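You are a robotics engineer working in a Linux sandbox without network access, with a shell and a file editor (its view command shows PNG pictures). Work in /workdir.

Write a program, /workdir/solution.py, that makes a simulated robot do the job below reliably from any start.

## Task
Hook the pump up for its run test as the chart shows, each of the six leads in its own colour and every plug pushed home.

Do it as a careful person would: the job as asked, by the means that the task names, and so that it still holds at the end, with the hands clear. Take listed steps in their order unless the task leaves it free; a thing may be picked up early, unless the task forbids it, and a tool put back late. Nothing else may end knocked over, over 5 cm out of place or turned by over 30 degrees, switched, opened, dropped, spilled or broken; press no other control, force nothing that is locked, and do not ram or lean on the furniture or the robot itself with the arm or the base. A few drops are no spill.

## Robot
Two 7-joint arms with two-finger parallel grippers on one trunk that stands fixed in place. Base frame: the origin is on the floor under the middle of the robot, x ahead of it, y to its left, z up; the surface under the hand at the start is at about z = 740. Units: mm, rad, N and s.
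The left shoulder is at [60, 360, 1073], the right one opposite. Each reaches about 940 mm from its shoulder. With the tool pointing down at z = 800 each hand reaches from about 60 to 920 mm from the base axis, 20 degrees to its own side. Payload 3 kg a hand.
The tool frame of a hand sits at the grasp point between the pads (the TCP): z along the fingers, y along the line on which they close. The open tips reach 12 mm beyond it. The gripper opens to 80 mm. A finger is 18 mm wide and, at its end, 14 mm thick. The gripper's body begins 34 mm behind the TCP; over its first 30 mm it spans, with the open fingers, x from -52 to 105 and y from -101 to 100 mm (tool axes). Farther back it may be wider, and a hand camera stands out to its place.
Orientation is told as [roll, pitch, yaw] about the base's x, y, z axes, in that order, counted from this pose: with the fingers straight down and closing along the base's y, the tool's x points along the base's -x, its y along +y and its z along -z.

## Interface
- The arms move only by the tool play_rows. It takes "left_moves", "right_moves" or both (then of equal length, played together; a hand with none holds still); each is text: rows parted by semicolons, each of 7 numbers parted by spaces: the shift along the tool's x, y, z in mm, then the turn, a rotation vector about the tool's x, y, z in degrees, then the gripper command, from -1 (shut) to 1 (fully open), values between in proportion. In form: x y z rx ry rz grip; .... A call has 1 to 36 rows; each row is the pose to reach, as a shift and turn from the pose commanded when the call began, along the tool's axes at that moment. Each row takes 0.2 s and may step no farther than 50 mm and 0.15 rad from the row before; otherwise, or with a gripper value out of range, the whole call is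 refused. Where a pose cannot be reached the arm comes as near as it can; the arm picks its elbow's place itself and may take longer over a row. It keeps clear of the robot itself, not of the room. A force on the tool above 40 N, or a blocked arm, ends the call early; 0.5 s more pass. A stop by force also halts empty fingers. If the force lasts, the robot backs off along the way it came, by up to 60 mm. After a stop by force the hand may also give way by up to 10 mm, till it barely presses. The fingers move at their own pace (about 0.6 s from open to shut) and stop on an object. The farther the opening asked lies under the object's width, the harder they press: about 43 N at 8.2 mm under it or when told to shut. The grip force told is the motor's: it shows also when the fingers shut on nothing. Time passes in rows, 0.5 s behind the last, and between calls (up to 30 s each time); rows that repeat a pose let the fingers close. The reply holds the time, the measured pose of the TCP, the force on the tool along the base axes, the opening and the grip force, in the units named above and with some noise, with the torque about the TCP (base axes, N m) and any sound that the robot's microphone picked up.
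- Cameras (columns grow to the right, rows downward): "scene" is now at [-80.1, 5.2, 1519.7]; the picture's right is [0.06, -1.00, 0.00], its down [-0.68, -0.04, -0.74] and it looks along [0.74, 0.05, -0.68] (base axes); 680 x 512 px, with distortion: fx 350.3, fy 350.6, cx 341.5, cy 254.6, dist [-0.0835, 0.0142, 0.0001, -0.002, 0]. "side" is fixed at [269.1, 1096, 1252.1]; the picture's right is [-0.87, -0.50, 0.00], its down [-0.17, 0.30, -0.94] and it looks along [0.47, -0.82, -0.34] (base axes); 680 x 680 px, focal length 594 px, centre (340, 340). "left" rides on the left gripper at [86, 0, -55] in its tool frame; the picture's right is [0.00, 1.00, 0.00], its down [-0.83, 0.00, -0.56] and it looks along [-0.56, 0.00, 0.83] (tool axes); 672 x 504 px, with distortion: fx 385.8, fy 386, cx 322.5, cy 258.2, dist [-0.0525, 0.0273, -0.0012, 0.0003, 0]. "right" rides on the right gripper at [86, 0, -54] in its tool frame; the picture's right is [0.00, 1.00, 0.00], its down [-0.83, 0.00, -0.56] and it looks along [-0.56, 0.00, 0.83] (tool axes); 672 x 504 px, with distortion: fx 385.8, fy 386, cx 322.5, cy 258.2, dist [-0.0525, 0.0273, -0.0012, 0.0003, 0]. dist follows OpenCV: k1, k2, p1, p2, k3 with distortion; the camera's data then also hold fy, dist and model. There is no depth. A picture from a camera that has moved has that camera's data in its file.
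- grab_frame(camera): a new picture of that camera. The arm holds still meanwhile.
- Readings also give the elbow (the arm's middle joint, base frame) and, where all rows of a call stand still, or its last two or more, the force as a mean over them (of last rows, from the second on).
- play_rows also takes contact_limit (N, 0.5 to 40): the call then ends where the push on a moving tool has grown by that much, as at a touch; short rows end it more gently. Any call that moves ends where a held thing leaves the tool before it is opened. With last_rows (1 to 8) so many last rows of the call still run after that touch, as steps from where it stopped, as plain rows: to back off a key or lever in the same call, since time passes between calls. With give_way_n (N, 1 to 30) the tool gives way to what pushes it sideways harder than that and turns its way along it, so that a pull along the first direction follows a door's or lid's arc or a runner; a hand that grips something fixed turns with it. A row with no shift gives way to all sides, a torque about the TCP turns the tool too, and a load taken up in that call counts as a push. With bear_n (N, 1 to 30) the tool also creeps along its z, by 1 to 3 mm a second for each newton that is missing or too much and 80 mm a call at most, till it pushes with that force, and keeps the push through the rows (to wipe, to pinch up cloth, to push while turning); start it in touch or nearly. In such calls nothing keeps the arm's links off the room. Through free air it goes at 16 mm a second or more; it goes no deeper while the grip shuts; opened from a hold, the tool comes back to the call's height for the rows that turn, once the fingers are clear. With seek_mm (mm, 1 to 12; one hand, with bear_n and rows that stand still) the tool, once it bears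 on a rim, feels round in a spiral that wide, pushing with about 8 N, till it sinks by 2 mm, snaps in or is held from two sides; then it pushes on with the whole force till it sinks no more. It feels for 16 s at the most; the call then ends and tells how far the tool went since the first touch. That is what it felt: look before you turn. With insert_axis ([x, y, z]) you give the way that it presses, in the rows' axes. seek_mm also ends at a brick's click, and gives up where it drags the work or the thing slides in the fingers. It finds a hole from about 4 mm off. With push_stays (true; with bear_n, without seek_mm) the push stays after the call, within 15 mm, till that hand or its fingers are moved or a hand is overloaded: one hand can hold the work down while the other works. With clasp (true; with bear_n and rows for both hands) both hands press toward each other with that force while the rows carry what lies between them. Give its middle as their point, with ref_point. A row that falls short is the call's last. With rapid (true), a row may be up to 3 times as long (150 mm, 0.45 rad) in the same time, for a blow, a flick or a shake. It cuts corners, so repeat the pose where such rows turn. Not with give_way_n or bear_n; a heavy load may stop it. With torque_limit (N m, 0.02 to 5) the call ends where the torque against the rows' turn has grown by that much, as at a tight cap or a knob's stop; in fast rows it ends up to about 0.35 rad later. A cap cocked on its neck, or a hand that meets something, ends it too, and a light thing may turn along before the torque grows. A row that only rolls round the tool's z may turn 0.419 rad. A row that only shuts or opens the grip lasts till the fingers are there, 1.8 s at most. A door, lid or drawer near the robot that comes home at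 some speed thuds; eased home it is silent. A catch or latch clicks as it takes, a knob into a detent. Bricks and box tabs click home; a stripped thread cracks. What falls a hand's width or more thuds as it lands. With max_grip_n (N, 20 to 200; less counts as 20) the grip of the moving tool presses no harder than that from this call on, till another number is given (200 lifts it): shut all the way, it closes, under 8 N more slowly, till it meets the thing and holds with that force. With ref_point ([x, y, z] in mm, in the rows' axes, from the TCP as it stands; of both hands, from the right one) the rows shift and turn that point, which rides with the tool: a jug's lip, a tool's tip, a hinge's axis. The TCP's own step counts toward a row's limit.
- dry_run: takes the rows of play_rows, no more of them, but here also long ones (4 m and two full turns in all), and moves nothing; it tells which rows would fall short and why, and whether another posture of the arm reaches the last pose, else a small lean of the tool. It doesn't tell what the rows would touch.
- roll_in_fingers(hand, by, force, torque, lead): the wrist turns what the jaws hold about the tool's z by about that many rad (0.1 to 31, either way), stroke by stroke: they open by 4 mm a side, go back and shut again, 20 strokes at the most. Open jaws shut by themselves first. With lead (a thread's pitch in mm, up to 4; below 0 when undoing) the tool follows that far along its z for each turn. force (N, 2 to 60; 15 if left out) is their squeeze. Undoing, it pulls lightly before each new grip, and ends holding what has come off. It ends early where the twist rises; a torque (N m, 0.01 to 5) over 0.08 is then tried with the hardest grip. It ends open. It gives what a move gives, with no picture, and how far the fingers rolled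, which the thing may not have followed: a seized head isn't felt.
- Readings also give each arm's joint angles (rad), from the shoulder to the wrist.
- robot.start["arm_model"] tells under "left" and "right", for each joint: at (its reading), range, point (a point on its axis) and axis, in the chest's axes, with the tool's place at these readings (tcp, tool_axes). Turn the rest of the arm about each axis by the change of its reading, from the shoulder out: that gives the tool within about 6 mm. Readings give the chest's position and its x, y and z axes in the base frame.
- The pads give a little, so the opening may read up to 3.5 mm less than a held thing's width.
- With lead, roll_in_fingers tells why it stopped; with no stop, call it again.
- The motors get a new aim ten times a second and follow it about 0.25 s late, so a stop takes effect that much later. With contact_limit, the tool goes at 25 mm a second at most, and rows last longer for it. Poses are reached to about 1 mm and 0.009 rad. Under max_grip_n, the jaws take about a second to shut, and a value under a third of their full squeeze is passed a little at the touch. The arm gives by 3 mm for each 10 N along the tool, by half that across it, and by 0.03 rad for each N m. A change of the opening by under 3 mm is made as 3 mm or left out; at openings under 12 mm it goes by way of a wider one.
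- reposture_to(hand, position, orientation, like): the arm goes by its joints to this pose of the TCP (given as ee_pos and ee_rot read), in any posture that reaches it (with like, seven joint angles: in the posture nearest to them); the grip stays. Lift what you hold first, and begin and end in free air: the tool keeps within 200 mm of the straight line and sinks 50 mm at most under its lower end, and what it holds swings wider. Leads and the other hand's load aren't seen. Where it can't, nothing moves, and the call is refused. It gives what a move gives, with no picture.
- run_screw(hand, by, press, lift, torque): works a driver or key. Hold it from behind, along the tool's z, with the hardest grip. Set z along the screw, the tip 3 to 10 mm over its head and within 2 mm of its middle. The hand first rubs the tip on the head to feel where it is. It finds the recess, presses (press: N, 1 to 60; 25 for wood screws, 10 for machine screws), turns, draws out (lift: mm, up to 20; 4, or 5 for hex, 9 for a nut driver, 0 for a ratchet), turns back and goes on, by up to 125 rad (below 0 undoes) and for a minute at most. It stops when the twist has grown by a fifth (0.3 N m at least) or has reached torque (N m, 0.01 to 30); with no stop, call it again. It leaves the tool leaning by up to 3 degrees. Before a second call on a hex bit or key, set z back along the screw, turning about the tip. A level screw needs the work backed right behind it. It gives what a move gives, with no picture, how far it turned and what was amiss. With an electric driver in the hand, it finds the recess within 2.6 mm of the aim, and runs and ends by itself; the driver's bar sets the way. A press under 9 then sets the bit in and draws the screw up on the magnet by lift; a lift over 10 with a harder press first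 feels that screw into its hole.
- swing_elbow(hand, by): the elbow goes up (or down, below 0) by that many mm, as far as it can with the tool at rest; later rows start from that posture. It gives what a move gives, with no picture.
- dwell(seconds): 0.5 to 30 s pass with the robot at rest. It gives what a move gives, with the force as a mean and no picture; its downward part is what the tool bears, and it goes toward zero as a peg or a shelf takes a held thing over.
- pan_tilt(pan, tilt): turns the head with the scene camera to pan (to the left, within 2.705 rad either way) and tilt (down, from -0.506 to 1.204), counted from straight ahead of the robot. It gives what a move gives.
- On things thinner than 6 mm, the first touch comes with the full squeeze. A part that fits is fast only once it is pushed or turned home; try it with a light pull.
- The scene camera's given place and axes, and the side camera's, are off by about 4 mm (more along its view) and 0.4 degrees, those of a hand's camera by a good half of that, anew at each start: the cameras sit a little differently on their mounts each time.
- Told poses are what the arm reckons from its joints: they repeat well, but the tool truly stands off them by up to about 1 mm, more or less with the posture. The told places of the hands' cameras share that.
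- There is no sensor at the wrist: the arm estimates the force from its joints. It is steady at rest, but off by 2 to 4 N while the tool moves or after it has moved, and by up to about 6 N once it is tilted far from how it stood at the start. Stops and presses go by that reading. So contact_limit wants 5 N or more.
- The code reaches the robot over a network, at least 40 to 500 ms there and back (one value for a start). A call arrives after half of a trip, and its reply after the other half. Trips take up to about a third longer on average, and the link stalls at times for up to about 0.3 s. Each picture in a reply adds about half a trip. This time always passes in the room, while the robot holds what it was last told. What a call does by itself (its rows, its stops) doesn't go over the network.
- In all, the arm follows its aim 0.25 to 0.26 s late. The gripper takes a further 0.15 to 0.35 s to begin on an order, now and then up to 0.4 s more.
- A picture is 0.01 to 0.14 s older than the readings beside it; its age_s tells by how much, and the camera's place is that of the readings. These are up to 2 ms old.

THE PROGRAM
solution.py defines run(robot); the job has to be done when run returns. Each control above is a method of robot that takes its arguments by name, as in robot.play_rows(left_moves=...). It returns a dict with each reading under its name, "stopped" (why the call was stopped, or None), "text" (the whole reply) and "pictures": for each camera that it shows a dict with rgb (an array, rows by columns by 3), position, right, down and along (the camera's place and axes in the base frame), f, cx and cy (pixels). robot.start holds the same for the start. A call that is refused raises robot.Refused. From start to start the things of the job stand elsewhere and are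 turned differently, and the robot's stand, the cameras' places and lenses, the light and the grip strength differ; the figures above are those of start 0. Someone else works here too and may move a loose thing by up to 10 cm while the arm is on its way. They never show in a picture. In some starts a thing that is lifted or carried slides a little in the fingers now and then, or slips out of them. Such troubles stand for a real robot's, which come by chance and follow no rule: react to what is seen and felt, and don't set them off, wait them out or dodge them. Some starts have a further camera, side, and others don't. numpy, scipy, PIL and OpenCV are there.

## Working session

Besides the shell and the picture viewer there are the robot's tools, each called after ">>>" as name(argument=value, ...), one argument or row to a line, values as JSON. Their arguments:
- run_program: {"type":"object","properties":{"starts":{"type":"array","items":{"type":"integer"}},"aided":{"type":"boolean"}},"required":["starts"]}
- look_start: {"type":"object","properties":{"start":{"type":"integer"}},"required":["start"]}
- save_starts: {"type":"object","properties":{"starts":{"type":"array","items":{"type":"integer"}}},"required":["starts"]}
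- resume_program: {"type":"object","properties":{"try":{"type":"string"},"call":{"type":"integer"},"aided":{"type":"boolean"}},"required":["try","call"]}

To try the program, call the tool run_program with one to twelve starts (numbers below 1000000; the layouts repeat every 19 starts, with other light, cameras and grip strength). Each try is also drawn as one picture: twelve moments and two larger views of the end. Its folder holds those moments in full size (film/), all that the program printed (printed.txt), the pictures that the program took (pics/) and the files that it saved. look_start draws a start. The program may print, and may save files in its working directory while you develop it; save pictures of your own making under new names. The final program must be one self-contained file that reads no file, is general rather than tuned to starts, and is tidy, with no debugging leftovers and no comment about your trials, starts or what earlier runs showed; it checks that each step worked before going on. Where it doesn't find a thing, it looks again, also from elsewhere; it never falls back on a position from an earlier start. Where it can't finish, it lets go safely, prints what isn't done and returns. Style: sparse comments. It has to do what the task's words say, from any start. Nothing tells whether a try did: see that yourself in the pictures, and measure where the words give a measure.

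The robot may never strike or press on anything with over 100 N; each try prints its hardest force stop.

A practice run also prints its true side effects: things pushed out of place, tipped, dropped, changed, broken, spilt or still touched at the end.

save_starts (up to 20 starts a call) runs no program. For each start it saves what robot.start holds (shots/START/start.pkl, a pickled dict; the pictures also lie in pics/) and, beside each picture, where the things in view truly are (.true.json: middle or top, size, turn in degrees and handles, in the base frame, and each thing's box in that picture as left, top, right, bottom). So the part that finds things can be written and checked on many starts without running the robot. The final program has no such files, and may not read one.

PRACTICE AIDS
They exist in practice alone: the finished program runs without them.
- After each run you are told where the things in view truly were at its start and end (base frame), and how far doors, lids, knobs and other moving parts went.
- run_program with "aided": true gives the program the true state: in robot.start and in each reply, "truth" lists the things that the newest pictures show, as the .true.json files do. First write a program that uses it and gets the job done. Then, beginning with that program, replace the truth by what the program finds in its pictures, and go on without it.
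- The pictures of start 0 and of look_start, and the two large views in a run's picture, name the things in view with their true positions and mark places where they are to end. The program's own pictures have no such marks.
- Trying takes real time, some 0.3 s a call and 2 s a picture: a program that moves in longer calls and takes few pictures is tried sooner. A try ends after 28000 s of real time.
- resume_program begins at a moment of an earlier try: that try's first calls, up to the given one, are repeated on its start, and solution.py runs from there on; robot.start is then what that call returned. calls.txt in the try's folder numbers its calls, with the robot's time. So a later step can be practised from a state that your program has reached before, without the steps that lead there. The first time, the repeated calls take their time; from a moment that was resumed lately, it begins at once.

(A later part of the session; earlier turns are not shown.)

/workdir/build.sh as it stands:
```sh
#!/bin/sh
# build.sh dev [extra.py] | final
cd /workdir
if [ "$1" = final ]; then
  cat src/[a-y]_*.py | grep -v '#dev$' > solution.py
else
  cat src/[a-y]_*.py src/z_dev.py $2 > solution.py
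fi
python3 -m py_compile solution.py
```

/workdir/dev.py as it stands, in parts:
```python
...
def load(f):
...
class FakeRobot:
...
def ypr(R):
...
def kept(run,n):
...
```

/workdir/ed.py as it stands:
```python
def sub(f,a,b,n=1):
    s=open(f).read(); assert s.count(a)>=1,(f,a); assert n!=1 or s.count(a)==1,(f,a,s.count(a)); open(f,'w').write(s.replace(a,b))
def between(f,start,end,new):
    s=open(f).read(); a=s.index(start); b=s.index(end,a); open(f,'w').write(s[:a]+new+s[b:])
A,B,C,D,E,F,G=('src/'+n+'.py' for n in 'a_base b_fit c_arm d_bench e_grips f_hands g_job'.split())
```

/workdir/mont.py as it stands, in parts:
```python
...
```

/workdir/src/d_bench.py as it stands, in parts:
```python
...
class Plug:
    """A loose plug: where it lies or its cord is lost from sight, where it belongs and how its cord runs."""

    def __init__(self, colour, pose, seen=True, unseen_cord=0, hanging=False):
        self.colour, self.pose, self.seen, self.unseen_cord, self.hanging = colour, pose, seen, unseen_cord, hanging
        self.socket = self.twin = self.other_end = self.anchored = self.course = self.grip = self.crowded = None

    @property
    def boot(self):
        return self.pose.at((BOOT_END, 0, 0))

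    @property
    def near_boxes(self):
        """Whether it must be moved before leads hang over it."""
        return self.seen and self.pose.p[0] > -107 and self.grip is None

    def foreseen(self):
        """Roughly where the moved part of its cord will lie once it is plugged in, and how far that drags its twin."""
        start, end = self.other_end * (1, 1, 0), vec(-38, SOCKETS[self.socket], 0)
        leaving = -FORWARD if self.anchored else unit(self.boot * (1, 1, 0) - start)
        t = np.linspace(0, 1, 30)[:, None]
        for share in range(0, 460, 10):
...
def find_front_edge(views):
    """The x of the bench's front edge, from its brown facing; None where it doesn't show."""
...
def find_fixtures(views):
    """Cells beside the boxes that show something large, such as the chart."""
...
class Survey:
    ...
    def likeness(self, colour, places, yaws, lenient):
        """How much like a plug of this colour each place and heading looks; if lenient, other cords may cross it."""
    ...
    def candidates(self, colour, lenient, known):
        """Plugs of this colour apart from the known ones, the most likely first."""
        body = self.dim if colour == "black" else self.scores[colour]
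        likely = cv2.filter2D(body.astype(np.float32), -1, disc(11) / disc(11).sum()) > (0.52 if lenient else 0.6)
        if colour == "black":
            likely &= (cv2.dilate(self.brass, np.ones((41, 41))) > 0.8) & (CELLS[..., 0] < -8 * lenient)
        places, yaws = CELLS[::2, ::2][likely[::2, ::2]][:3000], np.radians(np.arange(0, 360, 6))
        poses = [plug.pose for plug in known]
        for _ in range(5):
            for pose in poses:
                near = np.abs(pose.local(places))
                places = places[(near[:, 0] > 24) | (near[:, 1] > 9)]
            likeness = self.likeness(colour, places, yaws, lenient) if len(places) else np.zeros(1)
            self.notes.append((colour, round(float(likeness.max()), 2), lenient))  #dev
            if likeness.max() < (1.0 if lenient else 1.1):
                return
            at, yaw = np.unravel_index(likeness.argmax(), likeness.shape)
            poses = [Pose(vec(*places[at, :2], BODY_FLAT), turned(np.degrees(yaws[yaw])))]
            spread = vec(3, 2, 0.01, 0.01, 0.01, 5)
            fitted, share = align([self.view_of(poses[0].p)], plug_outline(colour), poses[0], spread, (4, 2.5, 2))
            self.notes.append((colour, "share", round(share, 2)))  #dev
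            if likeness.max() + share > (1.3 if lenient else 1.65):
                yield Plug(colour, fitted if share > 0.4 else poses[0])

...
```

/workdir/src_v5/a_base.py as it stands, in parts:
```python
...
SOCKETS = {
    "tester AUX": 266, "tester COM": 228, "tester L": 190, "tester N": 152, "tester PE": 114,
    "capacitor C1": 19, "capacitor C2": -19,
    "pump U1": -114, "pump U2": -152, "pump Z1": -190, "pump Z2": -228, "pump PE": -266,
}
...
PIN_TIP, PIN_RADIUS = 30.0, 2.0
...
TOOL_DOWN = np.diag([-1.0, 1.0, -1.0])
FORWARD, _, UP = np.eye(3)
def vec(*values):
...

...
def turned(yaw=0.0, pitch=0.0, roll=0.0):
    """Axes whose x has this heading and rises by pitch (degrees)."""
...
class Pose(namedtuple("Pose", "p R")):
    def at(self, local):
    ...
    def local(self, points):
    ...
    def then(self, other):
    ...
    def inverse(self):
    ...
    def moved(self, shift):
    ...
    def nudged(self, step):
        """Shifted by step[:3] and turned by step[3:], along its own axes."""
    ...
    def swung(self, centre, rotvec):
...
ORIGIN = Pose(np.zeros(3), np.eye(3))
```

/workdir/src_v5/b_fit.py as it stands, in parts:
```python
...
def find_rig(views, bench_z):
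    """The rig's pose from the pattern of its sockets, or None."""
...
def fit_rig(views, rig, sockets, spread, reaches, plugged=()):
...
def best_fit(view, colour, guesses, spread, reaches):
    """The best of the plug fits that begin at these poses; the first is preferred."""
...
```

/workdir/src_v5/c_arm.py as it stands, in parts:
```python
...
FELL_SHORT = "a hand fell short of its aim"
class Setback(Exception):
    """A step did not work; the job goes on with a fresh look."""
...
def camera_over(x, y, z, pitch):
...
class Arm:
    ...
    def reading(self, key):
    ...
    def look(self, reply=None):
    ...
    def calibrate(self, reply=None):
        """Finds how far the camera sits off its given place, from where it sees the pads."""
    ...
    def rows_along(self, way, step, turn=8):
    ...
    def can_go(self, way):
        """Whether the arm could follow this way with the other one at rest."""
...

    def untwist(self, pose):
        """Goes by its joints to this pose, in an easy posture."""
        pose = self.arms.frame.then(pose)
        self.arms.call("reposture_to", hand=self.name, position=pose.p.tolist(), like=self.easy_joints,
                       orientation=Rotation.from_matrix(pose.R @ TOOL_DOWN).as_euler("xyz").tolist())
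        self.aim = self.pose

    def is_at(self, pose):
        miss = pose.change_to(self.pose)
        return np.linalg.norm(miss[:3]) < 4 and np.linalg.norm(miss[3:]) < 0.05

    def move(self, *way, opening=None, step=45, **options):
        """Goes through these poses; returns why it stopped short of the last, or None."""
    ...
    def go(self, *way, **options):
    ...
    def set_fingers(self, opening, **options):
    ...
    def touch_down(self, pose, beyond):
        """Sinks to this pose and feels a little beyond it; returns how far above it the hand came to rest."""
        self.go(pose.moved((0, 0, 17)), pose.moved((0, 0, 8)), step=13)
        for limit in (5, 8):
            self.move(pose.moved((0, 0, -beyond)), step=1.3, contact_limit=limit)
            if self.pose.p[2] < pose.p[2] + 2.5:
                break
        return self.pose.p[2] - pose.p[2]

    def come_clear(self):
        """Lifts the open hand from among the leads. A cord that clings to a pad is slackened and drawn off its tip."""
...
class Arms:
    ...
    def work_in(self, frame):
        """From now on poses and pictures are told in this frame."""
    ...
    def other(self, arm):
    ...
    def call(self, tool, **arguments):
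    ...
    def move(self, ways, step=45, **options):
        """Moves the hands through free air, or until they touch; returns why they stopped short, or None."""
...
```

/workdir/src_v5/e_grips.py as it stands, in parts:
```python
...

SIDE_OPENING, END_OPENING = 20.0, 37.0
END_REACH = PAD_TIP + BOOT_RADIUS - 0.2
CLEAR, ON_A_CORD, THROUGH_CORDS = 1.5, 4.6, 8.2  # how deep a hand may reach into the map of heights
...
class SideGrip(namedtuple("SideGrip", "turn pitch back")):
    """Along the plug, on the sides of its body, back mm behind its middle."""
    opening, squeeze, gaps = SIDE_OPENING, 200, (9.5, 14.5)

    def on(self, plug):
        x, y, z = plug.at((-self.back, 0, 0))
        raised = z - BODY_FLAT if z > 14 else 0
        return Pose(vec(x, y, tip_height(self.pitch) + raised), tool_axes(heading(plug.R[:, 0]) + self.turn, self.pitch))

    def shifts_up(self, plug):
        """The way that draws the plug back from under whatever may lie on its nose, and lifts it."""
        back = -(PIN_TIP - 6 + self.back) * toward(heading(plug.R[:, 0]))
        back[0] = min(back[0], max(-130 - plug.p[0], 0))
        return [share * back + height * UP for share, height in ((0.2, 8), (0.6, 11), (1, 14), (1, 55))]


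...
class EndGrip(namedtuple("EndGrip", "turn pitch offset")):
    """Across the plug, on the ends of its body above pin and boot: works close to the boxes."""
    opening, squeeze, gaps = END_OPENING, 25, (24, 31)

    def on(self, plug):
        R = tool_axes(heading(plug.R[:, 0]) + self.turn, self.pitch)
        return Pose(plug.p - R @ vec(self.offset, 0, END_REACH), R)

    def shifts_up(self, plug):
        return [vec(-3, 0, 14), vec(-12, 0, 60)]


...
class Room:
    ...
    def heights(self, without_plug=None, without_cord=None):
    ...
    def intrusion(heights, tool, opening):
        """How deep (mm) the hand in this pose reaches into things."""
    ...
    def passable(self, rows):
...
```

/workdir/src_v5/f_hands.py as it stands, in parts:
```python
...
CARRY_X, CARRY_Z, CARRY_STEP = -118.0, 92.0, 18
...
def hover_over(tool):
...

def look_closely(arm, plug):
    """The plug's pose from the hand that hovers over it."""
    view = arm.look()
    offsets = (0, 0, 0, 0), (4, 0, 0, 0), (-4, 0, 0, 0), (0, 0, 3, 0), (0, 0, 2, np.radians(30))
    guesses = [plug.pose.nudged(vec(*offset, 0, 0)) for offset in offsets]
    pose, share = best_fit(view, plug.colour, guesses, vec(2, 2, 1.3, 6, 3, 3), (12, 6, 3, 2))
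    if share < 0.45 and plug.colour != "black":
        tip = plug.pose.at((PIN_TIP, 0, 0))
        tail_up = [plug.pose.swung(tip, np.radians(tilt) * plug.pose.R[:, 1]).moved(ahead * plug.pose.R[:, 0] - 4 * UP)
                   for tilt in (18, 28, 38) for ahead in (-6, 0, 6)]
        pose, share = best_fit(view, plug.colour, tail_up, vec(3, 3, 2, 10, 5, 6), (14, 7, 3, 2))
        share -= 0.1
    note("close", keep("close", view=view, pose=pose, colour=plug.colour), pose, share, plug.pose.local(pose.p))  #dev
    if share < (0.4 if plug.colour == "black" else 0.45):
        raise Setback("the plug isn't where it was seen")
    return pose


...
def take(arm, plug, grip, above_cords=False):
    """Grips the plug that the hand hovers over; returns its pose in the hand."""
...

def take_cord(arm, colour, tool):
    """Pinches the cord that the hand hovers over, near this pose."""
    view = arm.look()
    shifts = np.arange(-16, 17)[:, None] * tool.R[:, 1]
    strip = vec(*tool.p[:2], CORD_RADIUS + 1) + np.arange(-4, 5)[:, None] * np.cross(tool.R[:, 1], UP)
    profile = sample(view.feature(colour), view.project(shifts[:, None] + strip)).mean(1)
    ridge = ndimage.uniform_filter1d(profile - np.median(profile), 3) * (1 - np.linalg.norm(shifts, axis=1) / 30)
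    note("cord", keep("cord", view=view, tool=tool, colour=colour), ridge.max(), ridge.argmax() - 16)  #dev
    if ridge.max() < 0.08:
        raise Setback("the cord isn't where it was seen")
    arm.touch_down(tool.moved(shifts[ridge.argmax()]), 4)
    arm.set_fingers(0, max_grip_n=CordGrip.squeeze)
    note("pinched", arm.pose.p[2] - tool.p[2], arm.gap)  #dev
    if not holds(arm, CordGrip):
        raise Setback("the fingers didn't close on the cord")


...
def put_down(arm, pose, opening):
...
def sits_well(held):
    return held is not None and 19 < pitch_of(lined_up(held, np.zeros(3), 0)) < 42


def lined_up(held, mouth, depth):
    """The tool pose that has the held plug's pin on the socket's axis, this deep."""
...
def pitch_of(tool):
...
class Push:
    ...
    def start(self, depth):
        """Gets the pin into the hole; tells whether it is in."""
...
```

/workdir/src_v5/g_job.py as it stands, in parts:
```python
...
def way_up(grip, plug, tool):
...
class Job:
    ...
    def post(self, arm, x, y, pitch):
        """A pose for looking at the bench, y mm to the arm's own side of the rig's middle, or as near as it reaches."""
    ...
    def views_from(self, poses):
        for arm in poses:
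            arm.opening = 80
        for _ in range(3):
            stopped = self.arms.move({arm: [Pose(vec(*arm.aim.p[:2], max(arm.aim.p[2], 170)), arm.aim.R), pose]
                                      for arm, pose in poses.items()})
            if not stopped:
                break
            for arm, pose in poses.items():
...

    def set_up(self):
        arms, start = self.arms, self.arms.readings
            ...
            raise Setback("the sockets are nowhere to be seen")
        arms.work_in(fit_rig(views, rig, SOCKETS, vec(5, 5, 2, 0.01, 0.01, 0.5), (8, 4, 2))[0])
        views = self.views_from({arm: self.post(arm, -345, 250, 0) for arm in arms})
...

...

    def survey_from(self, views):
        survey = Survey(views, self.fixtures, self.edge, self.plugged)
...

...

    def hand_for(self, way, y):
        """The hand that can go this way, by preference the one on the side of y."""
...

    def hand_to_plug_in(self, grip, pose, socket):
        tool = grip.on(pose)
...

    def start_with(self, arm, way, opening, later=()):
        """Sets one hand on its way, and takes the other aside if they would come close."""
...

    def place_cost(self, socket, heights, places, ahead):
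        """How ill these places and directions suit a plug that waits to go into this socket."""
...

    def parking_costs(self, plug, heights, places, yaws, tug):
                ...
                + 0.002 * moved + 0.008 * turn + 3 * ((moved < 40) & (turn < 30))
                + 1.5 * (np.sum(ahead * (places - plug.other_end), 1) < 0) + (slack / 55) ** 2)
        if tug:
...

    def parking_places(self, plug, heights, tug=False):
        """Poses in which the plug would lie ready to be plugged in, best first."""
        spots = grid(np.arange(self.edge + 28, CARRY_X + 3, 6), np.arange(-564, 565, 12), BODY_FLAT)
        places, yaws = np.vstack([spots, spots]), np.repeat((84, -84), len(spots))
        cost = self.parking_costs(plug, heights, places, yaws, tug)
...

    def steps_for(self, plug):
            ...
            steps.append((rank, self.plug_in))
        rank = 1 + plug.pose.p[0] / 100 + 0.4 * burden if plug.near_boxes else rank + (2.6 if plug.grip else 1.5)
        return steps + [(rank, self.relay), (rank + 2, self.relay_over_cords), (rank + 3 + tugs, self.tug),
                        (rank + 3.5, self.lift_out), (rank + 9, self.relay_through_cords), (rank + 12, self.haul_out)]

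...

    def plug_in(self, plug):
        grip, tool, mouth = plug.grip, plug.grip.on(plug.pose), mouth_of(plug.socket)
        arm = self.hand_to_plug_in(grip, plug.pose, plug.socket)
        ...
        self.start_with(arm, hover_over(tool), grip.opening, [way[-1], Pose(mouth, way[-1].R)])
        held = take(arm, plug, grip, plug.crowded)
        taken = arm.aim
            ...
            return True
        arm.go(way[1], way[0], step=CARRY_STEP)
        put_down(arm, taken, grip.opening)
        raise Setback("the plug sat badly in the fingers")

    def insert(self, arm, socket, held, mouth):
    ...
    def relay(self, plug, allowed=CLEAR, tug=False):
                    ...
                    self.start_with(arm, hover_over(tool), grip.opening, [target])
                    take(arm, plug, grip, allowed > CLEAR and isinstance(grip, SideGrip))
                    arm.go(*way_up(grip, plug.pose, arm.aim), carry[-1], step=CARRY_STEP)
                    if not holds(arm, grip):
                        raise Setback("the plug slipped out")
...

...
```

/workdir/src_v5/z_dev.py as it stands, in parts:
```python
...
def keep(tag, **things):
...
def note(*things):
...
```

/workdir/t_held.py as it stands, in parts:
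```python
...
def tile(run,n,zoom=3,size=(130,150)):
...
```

```bash
cd /workdir; grep -E "^(now|rest|untw|post|-[0-9]|chest)" runs/022_start2/printed.txt | cut -c1-220; python3 - <<'E'
import pickle
for i in range(19):
    try: st=pickle.load(open(f'shots/{i}/start.pkl','rb'))
    except Exception as e: print(i,e); continue
    print(i, st['left_joint angles'], st['right_joint angles'])
E
grep -h "frame" runs/021_*/log.txt | cut -c1-100
```

```text
chest [-0.0, -0.1, 1073.1] [[1.0, 0.0001, 0.0001], [-0.0001, 1.0, 0.0], [-0.0001, 0.0, 1.0]]
now L [0.063, 0.408, 0.148, 1.618, -0.007, 1.368, 0.204] [258.9, 334.9, 1331.0] R [2.51, -0.679, -2.075, 1.593, -0.482, 1.473, 0.522] [288.1, -437.0, 1293.9]
-250 [False, False, False, False, False]
-330 [True, False, False, False, False]
-400 [True, False, False, False, False]
-440 [True, True, False, False, False]
-500 [True, True, False, False, False]
rest L [0.065, 0.407, 0.148, 1.62, -0.009, 1.367, 0.206] [258.9, 334.9, 1331.0] R [0.883, -0.719, -0.944, 2.41, -0.593, 1.264, 0.276] [2.0, -534.9, 1342.1]
-250 [True, True, True, True, True]
-330 [True, True, True, True, True]
-400 [True, True, True, True, True]
-440 [True, True, True, True, True]
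-500 [True, True, True, True, True]
untwisted L [0.065, 0.408, 0.148, 1.618, -0.009, 1.367, 0.206] [258.9, 334.9, 1331.0] R [0.148, -0.421, -0.335, 2.443, -0.15, 1.103, -0.089] [7.0, -394.9, 1392.9]
-250 [True, True, True, True, True]
-330 [True, True, True, True, True]
-400 [True, True, True, True, True]
-440 [True, True, True, True, True]
-500 [True, True, True, True, True]
post again L [0.065, 0.408, 0.147, 1.618, -0.009, 1.367, 0.206] [258.9, 334.9, 1331.0] R [0.321, 0.408, -0.148, 1.621, 0.101, 1.381, 0.147] [254.1, -307.9, 1330.8]
-250 [True, True, True, True, True]
-330 [True, True, True, True, True]
-400 [True, True, True, True, True]
-440 [True, True, True, True, True]
-500 [True, True, True, True, True]
0 [0.042, -0.049, 0.014, 2.175, 0.0, 1.016, 0.054] [0.264, 0.007, 0.072, 2.047, 0.0, 1.087, 0.335]
1 [0.098, 0.044, 0.063, 1.894, -0.003, 1.206, 0.162] [0.182, -0.044, 0.094, 2.133, 0.005, 1.054, 0.272]
2 [0.086, -0.059, 0.024, 2.147, 0.002, 1.054, 0.11] [0.239, 0.25, 0.079, 1.761, -0.021, 1.131, 0.323]
3 [0.127, -0.14, 0.11, 2.15, 0.017, 1.131, 0.229] [0.288, 0.01, 0.073, 1.937, 0.0, 1.196, 0.36]
4 [0.082, -0.485, 0.099, 2.498, 0.052, 1.126, 0.148] [0.183, -0.038, 0.099, 2.093, 0.003, 1.087, 0.279]
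5 [-0.016, -0.391, 0.096, 2.555, 0.044, 0.976, 0.051] [0.333, 0.127, 0.091, 1.866, -0.014, 1.15, 0.431]
6 [0.051, -0.384, 0.073, 2.34, 0.03, 1.183, 0.106] [0.562, -0.312, 0.134, 2.299, 0.045, 1.154, 0.672]
7 [0.136, 0.014, 0.063, 1.909, 0.0, 1.218, 0.201] [0.394, -0.148, 0.098, 2.093, 0.016, 1.196, 0.485]
8 [0.028, -0.059, 0.017, 2.213, 0.002, 0.988, 0.045] [0.353, 0.045, 0.075, 1.941, -0.003, 1.155, 0.429]
9 [0.126, -0.379, 0.14, 2.334, 0.056, 1.185, 0.234] [0.272, -0.066, 0.084, 2.258, 0.007, 0.949, 0.351]
10 [0.136, 0.002, 0.038, 1.902, 0.0, 1.237, 0.176] [0.305, -0.152, 0.099, 2.175, 0.017, 1.117, 0.396]
11 [0.108, 0.031, 0.07, 1.895, -0.002, 1.215, 0.18] [0.162, 0.126, 0.079, 2.009, -0.012, 1.009, 0.246]
12 [-0.007, -0.302, 0.08, 2.414, 0.028, 1.028, 0.054] [0.305, 0.087, 0.086, 1.969, -0.009, 1.086, 0.394]
13 [0.066, -0.421, 0.089, 2.414, 0.04, 1.147, 0.133] [0.269, -0.127, 0.108, 2.258, 0.017, 1.011, 0.372]
14 [0.147, -0.264, 0.138, 2.307, 0.04, 1.096, 0.26] [0.33, -0.178, 0.096, 2.316, 0.019, 1.002, 0.414]
15 [0.096, -0.122, 0.089, 2.154, 0.012, 1.11, 0.18] [0.164, -0.141, 0.103, 2.19, 0.016, 1.093, 0.258]
16 [0.037, -0.358, 0.054, 2.29, 0.021, 1.21, 0.08] [0.759, -0.002, -0.251, 1.904, 0.0, 1.239, 0.508]
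17 [-0.016, -0.311, 0.068, 2.318, 0.023, 1.134, 0.04] [0.264, 0.133, 0.099, 1.955, -0.016, 1.054, 0.37]
18 [0.618, -0.239, 0.108, 2.332, 0.03, 1.049, 0.709] [-0.15, -0.325, -0.012, 2.3, -0.005, 1.166, -0.161]
[5s c6] frame [784.5, -1.8, 738.0][0.0, -0.0, -0.0] edge -244.00 1
[5s c6] frame [785.3, -0.2, 738.5][-0.2, 0.0, 0.0] edge -243.00 1
[6s c6] frame [783.2, 51.3, 742.7][0.2, 0.0, 0.0] edge -242.00 1
[5s c6] frame [787.8, -0.6, 738.3][-0.3, 0.0, 0.0] edge -245.00 1
[5s c6] frame [782.5, -0.7, 741.8][-0.3, 0.0, 0.0] edge -242.00 1
[4s c6] frame [784.1, 0.2, 740.3][-0.2, 0.0, -0.0] edge -243.00 1
[5s c6] frame [786.0, -1.8, 739.5][0.1, -0.0, -0.0] edge -244.00 1
[6s c6] frame [785.9, -2.6, 739.3][-0.2, 0.0, -0.0] edge -243.00 1
```

```bash
cd /workdir; cat > t_frame.py <<'E'
from dev import *
import re
for d in sorted(glob.glob('runs/021_*')+glob.glob('runs/018_*')):
    run=d.split('/')[1]; i=int(run.split('start')[1])
    l=[x for x in open(d+'/log.txt') if ' frame ' in x][0]
    n=[float(x) for x in re.findall(r'-?\d+\.\d+',l)]
    F=Pose(vec(*n[:3]),turned(n[3]))
    st=pickle.load(open(f'/workdir/shots/{i}/start.pkl','rb')); arms=Arms(FakeRobot(st))
    for a in arms: a.calibrate(st)
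    vs=[a.look(st) for a in arms]; rig=find_rig(vs,740)
    r1=fit_rig(vs,rig,SOCKETS,vec(5,5,.01,.01,.01,.5),(8,4,2))[0] if rig else F
    k=kept(run,2)
    r2,sh=fit_rig(k['views'][:2],F.inverse().then(r1),SOCKETS,vec(3,3,.01,.01,.01,.3),(5,3,2))
    r2=F.then(r2)
    T=json.load(open(glob.glob(f'shots/{i}/pics/*scene.true.json')[0]))
    T=T if isinstance(T,list) else T.get('things',T)
    t=[x for x in T if 'capac' in x['name']]
    print(run,n[:4],'zfix',r1.p.round(1),ypr(r1.R)[0],'post',r2.p.round(1),ypr(r2.R)[0],round(sh,2),[(x.get('centre'),x.get('size'),x.get('yaw')) for x in t][:1])
E
python3 t_frame.py
```

```text
018_start1 [784.5, -1.8, 738.0, 0.0] zfix [783.   -1.8 740. ] -0.0 post [783.5  -1.  740. ] 0.0 0.93 []
018_start2 [784.1, 0.2, 740.3, -0.2] zfix [7.843e+02 1.000e-01 7.400e+02] -0.2 post [7.844e+02 2.000e-01 7.400e+02] -0.3 0.91 []
018_start3 [783.3, -0.3, 738.1, 0.3] zfix [ 7.823e+02 -5.000e-01  7.400e+02] 0.2 post [ 7.846e+02 -1.000e-01  7.400e+02] -0.3 0.76 []
018_start4 [786.0, -1.8, 739.5, 0.1] zfix [785.6  -1.8 740. ] 0.1 post [785.4  -1.1 740. ] 0.1 1.0 []
018_start6 [786.7, 49.1, 740.1, -0.3] zfix [786.7  49.2 740. ] -0.4 post [785.6  49.5 740. ] -0.2 0.89 []
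018_start7 [787.0, -0.8, 740.6, 0.1] zfix [787.3  -0.8 740. ] 0.1 post [ 7.868e+02 -4.000e-01  7.400e+02] -0.0 1.0 []
018_start8 [784.6, 51.1, 739.9, -0.0] zfix [784.5  51.1 740. ] -0.0 post [784.9  51.1 740. ] 0.1 1.0 []
018_start9 [783.1, -1.5, 742.3, 0.2] zfix [7.853e+02 2.000e-01 7.400e+02] 0.2 post [785.1   0.  740. ] 0.2 0.83 []
021_start1 [784.5, -1.8, 738.0, 0.0] zfix [783.   -1.8 740. ] -0.0 post [783.5  -1.  740. ] 0.0 0.91 []
021_start10 [785.3, -0.2, 738.5, -0.2] zfix [ 7.842e+02 -3.000e-01  7.400e+02] -0.3 post [ 7.85e+02 -2.00e-01  7.40e+02] -0.2 1.0 []
021_start12 [783.2, 51.3, 742.7, 0.2] zfix [784.9  51.8 740. ] 0.4 post [785.8  50.9 740. ] 0.1 0.79 []
021_start13 [787.8, -0.6, 738.3, -0.3] zfix [785.8  -2.  740. ] -0.4 post [785.9  -1.6 740. ] -0.3 0.72 []
021_start14 [782.5, -0.7, 741.8, -0.3] zfix [783.5  -1.4 740. ] -0.3 post [784.7  -0.8 740. ] 0.0 0.88 []
021_start2 [784.1, 0.2, 740.3, -0.2] zfix [7.843e+02 1.000e-01 7.400e+02] -0.2 post [7.845e+02 3.000e-01 7.400e+02] -0.2 0.96 []
021_start4 [786.0, -1.8, 739.5, 0.1] zfix [785.6  -1.8 740. ] 0.1 post [785.4  -0.9 740. ] 0.1 1.0 []
021_start5 [785.9, -2.6, 739.3, -0.2] zfix [785.5  -2.7 740. ] -0.2 post [785.9  -2.5 740. ] -0.2 0.79 []
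```

```bash
cd /workdir; cat > e1.py <<'E'
from ed import *
sub(D,"            if likeness.max() + share > (1.3 if lenient else 1.65):","            if share > (0.58 if lenient else 1.65 - likeness.max()):")

# posture, gentle descent
sub(C,'''    @property
    def rest(self):''','''    @property
    def twisted(self):
        """Whether the shoulder has wound itself into a posture with less reach."""
        return abs(self.reading("joint angles")[2] - self.easy_joints[2]) > 0.9

    @property
    def rest(self):''')
between(C,"    def untwist(self, pose):","    def is_at(",'''    def untwist(self):
        """Goes by its joints to its resting pose, in an easy posture."""
        self.move(self.rest)
        pose = self.arms.frame.then(self.rest)
        self.arms.call("reposture_to", hand=self.name, position=pose.p.tolist(), like=self.easy_joints,
                       orientation=Rotation.from_matrix(pose.R @ TOOL_DOWN).as_euler("xyz").tolist())
        self.aim = self.pose

''')
sub(C,"self.go(pose.moved((0, 0, 17)), pose.moved((0, 0, 8)), step=13)","self.go(pose.moved((0, 0, 17)), pose.moved((0, 0, 8)), step=5, contact_limit=14)")

between(G,"        for _ in range(3):\n            stopped = self.arms.move({arm: [Pose(vec(*arm.aim","    def set_up(",'''        for tries_left in (3, 2, 1, 0):
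            stopped = self.arms.move({arm: [Pose(vec(*arm.aim.p[:2], max(arm.aim.p[2], 170)), arm.aim.R), pose]
                                      for arm, pose in poses.items()}) or ""
            twisted = [arm for arm, pose in poses.items() if arm.twisted or stopped == FELL_SHORT and not arm.is_at(pose)]
            if not (tries_left and (stopped or twisted)):
                break
            for arm in poses:
                if f"({arm.name} hand)" in stopped:
                    note("CLEAR", arm.name, arm.pose)  #dev
                    arm.come_clear()
                elif arm in twisted:
                    note("UNTWIST", arm.name, arm.pose, arm.reading("joint angles"))  #dev
                    arm.untwist()
        return [arm.look() for arm in poses]

''')
between(G,"        arms.work_in(fit_rig(views, rig, SOCKETS, vec(5, 5, 2,","    def survey_from(",'''        on_the_bench = vec(4, 4, 0.01, 0.01, 0.01, 0.4)
        arms.work_in(fit_rig(views, rig, SOCKETS, on_the_bench, (8, 4, 2))[0])
        front_views = self.views_from({arm: self.post(arm, -345, 250, 0) for arm in arms})
        for arm in uncalibrated:
            arm.calibrate()
        self.posts = {arm: self.post(arm, -190, 235, -15) for arm in arms}
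        views = self.views_from(self.posts)
        self.edge, self.fixtures = find_front_edge(front_views) or -200, find_fixtures(front_views + views)
        arms.work_in(fit_rig(views, ORIGIN, SOCKETS, on_the_bench, (5, 3, 2))[0])
        note("frame", arms.frame, "edge", self.edge, keep("setup", views=front_views, fixtures=self.fixtures))  #dev

    def look_over(self):
        """Finds the loose plugs, from further poses too if some are missing or cords may hang where the pictures meet."""
        outer = {arm: self.post(arm, -250, 420, -8) for arm in self.arms}
        middle = max(self.arms, key=lambda arm: arm.side * self.arms.frame.p[1])
        views = []
        for poses in self.posts, outer, {middle: camera_over(-190, 0, 385, -15)}:
            views += self.views_from(poses)
            self.survey_from(views)
            found = len(self.room.plugs) + len(self.plugged) == len(SOCKETS)
            if found and not any(abs(SOCKETS[socket]) < 50 and abs(plug.pose.p[1]) < 100
                                 for socket in self.plugged for plug in self.plugs):
                break
        note("survey", keep("survey", views=views, plugged=dict(self.plugged), edge=self.edge, fixtures=self.fixtures, tries=dict(self.tries)), sum(p.seen for p in self.plugs), "loose", len(self.plugged), "in", len(views), "views", [a.reading("joint angles")[:3:2] for a in self.arms])  #dev

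''')

# hands
between(G,"    def hand_for(self, way, y):","    def hand_to_plug_in(",'''    def reaches(self, arm, way):
        in_range = all(arm.side * self.arms.frame.at(pose.p)[1] > -260 for pose in way)
        return in_range and self.room.passable(arm.rows_along(way, 25, 10)) and arm.can_go(way)

    def hand_for(self, way, y):
        """The hand that can go this way, by preference the one on the side of y."""
        arms = sorted(self.arms, key=lambda arm: -arm.side * self.arms.frame.at((0, y, 0))[1])
        return next((arm for arm in arms if self.reaches(arm, way)), None)

''')
between(G,"    def start_with(self, arm, way, opening, later=()):","    def place_cost(",'''    def make_way(self, arm, way):
        """Takes the other hand aside if this way would come close to it."""
        idle = self.arms.other(arm)
        if min(idle.side * (idle.aim.p[1] - pose.p[1]) for pose in way) < 370:
            idle.go(idle.rest)

    def start_with(self, arm, way, opening, later=()):
        self.busy, arm.opening = arm, opening
        self.make_way(arm, [*way, *later])
        arm.go(way[0])
        arm.go(*way[1:], step=25)

''')
sub(G,"+ 1.5 * (np.sum(ahead * (places - plug.other_end), 1) < 0) + (slack / 55) ** 2)",
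      "+ 6 * (np.sum(ahead * (places - plug.other_end), 1) < 0) + (slack / 55) ** 2\n                + 0.05 * np.maximum(self.edge + 10 - (places - 110 * ahead)[:, 0], 0))")
sub(G,"places, yaws = np.vstack([spots, spots]), np.repeat((84, -84), len(spots))","places, yaws = np.tile(spots, (4, 1)), np.repeat((84, -84, 55, -55), len(spots))")
sub(G,"""        rank = 1 + plug.pose.p[0] / 100 + 0.4 * burden if plug.near_boxes else rank + (2.6 if plug.grip else 1.5)
""","""        rank = 1 + plug.pose.p[0] / 100 + 0.4 * burden if plug.near_boxes else rank + (2.6 if plug.grip else 1.5)
        rank = -0.2 if plug.pose.p[0] < self.edge + 12 else rank
""")

sub(G,"""    def plug_in(self, plug):
""",'''    def take(self, arm, plug, grip, among_cords):
        """Grips the plug that the hand hovers over; returns its pose in the hand."""
        pose = plug.pose
        for highest in 2.6, 4.6, np.inf:
            pose = self.locate(arm, plug, pose)
            tool = next((tool for tool in (grip.fitted_to(pose).on(pose), grip.on(pose)) if self.room.passable([tool])),
                        Pose(grip.on(pose).p, grip.on(plug.pose).R))
            rest = arm.touch_down(tool, grip.overtravel)
            note("touch", rest, tool)  #dev
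            if rest < highest or isinstance(grip, EndGrip) or self.room.intrusion(self.room.tall, tool, PARTED):
                break
            part_cords(arm, grip, tool)
        if rest > 9:
            raise Setback("the fingers didn't get down to the plug")
        if among_cords and rest < 2.2 and isinstance(grip, SideGrip):
            arm.go(tool.moved((0, 0, 2.8)))
        arm.set_fingers(0, max_grip_n=grip.squeeze)
        note("took", grip, "rest", rest, "z", arm.pose.p[2] - tool.p[2], "gap", arm.gap, "above" * among_cords)  #dev
        if not holds(arm, grip):
            raise Setback("the fingers didn't close on the plug")
        return arm.pose.inverse().then(pose)

    def locate(self, arm, plug, expected):
        """The plug's pose from close by. Glare may spoil that picture, so at each second miss it is felt for instead."""
        pose = look_closely(arm.look(), plug.colour, expected)
        self.tries["look", plug.socket] += pose is None
        if pose is None and self.tries["look", plug.socket] % 2:
            raise Setback("the plug isn't where it was seen")
        return pose or expected

    def plug_in(self, plug):
''')
sub(G,"held = take(arm, plug, grip, plug.crowded)","held = self.take(arm, plug, grip, plug.crowded)")
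sub(G,"take(arm, plug, grip, allowed > CLEAR and isinstance(grip, SideGrip))","self.take(arm, plug, grip, allowed > CLEAR)")
sub(G,'''        arm.go(way[1], way[0], step=CARRY_STEP)
        put_down(arm, taken, grip.opening)
        raise Setback("the plug sat badly in the fingers")
''','''        arm.go(way[1], step=CARRY_STEP)
        back = [way[0], taken]
        if plug.crowded or taken.p[2] > tool.p[2] + 2.6:
            targets = map(grip.on, self.parking_places(plug, self.room.heights(plug, plug.colour)))
            ways = ([target.moved((0, 0, 70)), target] for target in targets)
            back = next((way for way in ways if self.reaches(arm, way)), back)
            note("PARK", back[1])  #dev
        self.make_way(arm, back)
        arm.go(back[0], step=CARRY_STEP)
        put_down(arm, back[1], grip.opening)
        raise Setback("the plug sat badly in the fingers")
''')
sub(G,"arm.go(*way_up(grip, plug.pose, arm.aim), carry[-1], step=CARRY_STEP)\n                    if not holds",
      "gently = {\"contact_limit\": 20} if plug.anchored else {}\n                    arm.go(*way_up(grip, plug.pose, arm.aim), carry[-1], step=CARRY_STEP, **gently)\n                    if not holds")

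between(F,"def look_closely(arm, plug):","def take_cord(",'''def look_closely(view, colour, expected):
    """The pose of the plug that the hand hovers over, or None."""
    offsets = (0, 0, 0, 0), (4, 0, 0, 0), (-4, 0, 0, 0), (0, 0, 3, 0), (0, 0, 2, np.radians(30))
    guesses = [expected.nudged(vec(*offset, 0, 0)) for offset in offsets]
    pose, share = best_fit(view, colour, guesses, vec(2, 2, 1.3, 6, 3, 3), (12, 6, 3, 2))
    if share < 0.45:
        guesses = [expected.nudged(vec(0, aside, 0, 0, 0, turn)) for aside in (-8, 0, 8) for turn in (-0.2, 0.2)]
        if colour != "black":
            tip, (ahead, across, _) = expected.at((PIN_TIP, 0, 0)), expected.R.T
            guesses += [expected.swung(tip, np.radians(tilt) * across).moved(shift * ahead - 4 * UP)
                        for tilt in (18, 28, 38) for shift in (-6, 0, 6)]
        wider, wider_share = best_fit(view, colour, guesses, vec(3, 3, 2, 10, 5, 6), (14, 7, 3, 2))
        if wider_share - 0.1 > share:
            pose, share = wider, wider_share - 0.1
    note("close", keep("close", view=view, pose=pose, colour=colour, expected=expected), pose, share, expected.local(pose.p))  #dev
    return pose if share > (0.4 if colour == "black" else 0.45) else None


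def holds(arm, grip):
    return grip.gaps[0] < arm.gap < grip.gaps[1]


def part_cords(arm, grip, tool):
    """Wipes aside the cords that the fingertips stand on, and hovers again."""
    arm.go(arm.pose.moved((0, 0, -1.2)))
    arm.set_fingers(PARTED)
    arm.go(tool.moved((0, 0, 25)), step=13)
    arm.go(hover_over(tool)[1], opening=grip.opening, step=13)


''')
sub(F,"19 < pitch_of(lined_up(held, np.zeros(3), 0)) < 42","19 < pitch_of(lined_up(held, np.zeros(3), 0)) < 47")
sub(E,"SIDE_OPENING, END_OPENING = 20.0, 37.0","SIDE_OPENING, END_OPENING, PARTED = 20.0, 37.0, 50.0")
sub(E,'''    opening, squeeze, gaps = SIDE_OPENING, 200, (9.5, 14.5)

''','''    opening, squeeze, gaps, overtravel = SIDE_OPENING, 200, (9.5, 14.5), 4

    def fitted_to(self, plug):
        """More upright for a plug whose tail is propped up."""
        tilt = np.degrees(np.arcsin(plug.R[2, 0]))
        return self._replace(pitch=max(self.pitch + tilt, 0)) if tilt < -9 and self.turn == 0 else self

''')
sub(E,'''    opening, squeeze, gaps = END_OPENING, 25, (24, 31)

''','''    opening, squeeze, gaps, overtravel = END_OPENING, 25, (24, 31), 3

    def fitted_to(self, plug):
        return self

''')
E
python3 e1.py && ./build.sh dev && cat t_fake.py t_held.py
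```

```text
from dev import *
import dev, time, re
from t_ik import Kin
class Stop(Exception): pass
class Fake:
    class Refused(Exception): pass
    def __init__(s,shift):
        s.start=pickle.load(open('shots/0/start.pkl','rb')); s.r=dict(s.start); s.r['stopped']=None; s.r['text']=''
        s.kin={h:Kin(s.start['arm_model'][h],vec(0,0,1073)) for h in HANDS}; s.dry=0
    def pose(s,h):
        return Pose(vec(*s.r[h+'_ee_pos']),Rotation.from_euler('xyz',s.r[h+'_ee_rot']).as_matrix()@TOOL_DOWN)
    def rows(s,h,text):
        P=s.pose(h); out=[]
        for r in text.split(';'):
            v=np.array(r.split(),float); out.append(P.nudged(np.append(v[:3],np.radians(v[3:6]))))
        return out
    def play_rows(s,**kw):
        for h in HANDS:
            if h+'_moves' in kw:
                rows=s.rows(h,kw[h+'_moves']); assert len(rows)<=36
                last=s.pose(h)
                for r in rows:
                    c=last.change_to(r); assert np.linalg.norm(c[:3])<50.01 and np.linalg.norm(c[3:])<.1501,c; last=r
                s.r[h+'_ee_pos']=last.p.tolist(); s.r[h+'_ee_rot']=Rotation.from_matrix(last.R@TOOL_DOWN).as_euler('xyz').tolist()
        return dict(s.r)
    def dry_run(s,**kw):
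        s.dry+=1
        assert len(kw['left_moves'].split(';'))==len(kw['right_moves'].split(';'))<=36
        for h in HANDS:
            if h+'_moves' in kw:
                q=None
                for r in s.rows(h,kw[h+'_moves']):
                    q,ok,_=s.kin[h].ik(r,q)
                    if not ok: return {h+' hand would fall short':1}
        return {}
    def grab_frame(s,**kw): raise Stop()
def fmt(x):
    if isinstance(x,Pose): return f'{x.p.round().tolist()}{ypr(x.R)[:2].tolist()}'
    if isinstance(x,np.ndarray): return str(x.round().tolist())
    if isinstance(x,(float,np.floating)): return f'{x:.2f}'
    return str(x)
def job_at(run,n):
    d=kept(run,n); shift=float(re.search(r'\] (?:rig|frame) \[[^,]*, ([-\d.]*)',open(f'runs/{run}/log.txt').read()).group(1))
    j=Job(Fake(shift)); j.arms.work_in(Pose(vec(785,shift,740),np.eye(3)))
    j.edge,j.fixtures,j.plugged=d['edge'],d['fixtures'],d['plugged']
    j.tries.update(d.get('tries',{}))
    j.posts={a:j.post(a,-190,235,-15) for a in j.arms}
    j.arms.move({a:[p] for a,p in j.posts.items()})
    j.survey_from(d['views']); return j
if __name__=='__main__':
    dev.note=lambda *a: print('   ',*map(fmt,a)) if 'park' not in a[0] else None
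    run,n=sys.argv[1],int(sys.argv[2]); t=time.time()
    j=job_at(run,n); print('survey',time.time()-t); t=time.time()
    ch=j.choices(); print('choices',time.time()-t)
    for r,a,p in ch[:int(sys.argv[3])]:
        t=time.time(); j.arms.robot.dry=0
        j.arms.move({a:[p] for a,p in j.posts.items()})
        print(f'{r:.1f}',a.__name__,p.colour,fmt(p.pose),p.socket); j.tries[a.__name__,p.socket]+=1
        try: res=a(p)
        except Stop: res='began'
        print('    ->',res,f'{time.time()-t:.1f}s dry',j.arms.robot.dry)
from dev import *
def tile(run,n,zoom=3,size=(130,150)):
    d=kept(run,n); v=d['view']; p=d['pose']
    im=overlay(v,[(p,plug_outline(d['colour']))],zoom=zoom,size=size,centre=p.at((10,0,0)),gain=1.5 if d['colour']=='black' else 1)
    cv2.putText(im,f'{run[4:]}:{n}',(2,14),0,.5,(255,255,255),1); return im
if __name__=='__main__':
    ims=[tile(a.split(':')[0],int(n)) for a in sys.argv[1:] for n in a.split(':')[1].split(',')]
    while len(ims)%4: ims.append(ims[0]*0)
    cv2.imwrite('v/a.png',np.vstack([np.hstack(ims[i:i+4]) for i in range(0,len(ims),4)]))
```

```bash
cd /workdir; python3 t_black.py 016 018 021; python3 t_held.py 016_start11:38,39,66 018_start2:110,111 018_start3:16,17,41 021_start14:70,75,76 021_start2:85
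```

```text
016_start0 28:2.2/0.46 29:0.8/0.71 | 9.02 ok
016_start11 38:-3.3/0.48 39:-6.8/0.39 40:-3.9/0.30 | 1.83 2.24 2.08 2.57 2.91 2.87 FAIL
016_start11 66:-5.8/0.38 67:-3.9/0.36 | 7.22 ok
016_start4 28:0.7/0.85 29:-0.2/0.77 | 3.96 ok
018_start1 32:0.3/0.53 33:-2.0/0.50 | 7.76 ok
018_start2 101:8.4/0.79 102:0.7/0.68 103:0.1/0.64 |  FAIL
018_start2 110:-9.0/0.33 111:-0.1/0.09 112:-0.2/0.22 | -0.43 0.56 -0.47 6.08 ok
018_start3 16:-8.8/0.26 17:-0.4/0.14 18:0.1/0.20 | -2.65 -2.23 -2.25 -2.15 -2.05 -1.76 FAIL
018_start3 41:-2.4/0.13 42:-3.2/0.39 | 4.68 ok
018_start7 16:0.9/0.76 17:3.9/0.47 | 7.95 ok
018_start7 20:0.5/0.82 21:-0.1/0.72 | 3.81 ok
021_start14 70:-11.6/0.62 |  FAIL
021_start14 75:-6.3/0.32 76:0.1/0.24 | 2.38 ok
021_start2 85:10.2/0.44 86:10.2/0.41 87:10.1/0.41 | 0.36 0.46 0.45 0.43 0.45 0.46 FAIL
021_start2 96:-1.4/0.29 97:-5.9/0.38 98:-5.9/0.38 | 0.95 0.95 0.75 0.96 1.01 0.29 FAIL
021_start4 20:-0.1/0.83 21:-0.2/0.78 | 5.88 ok
```

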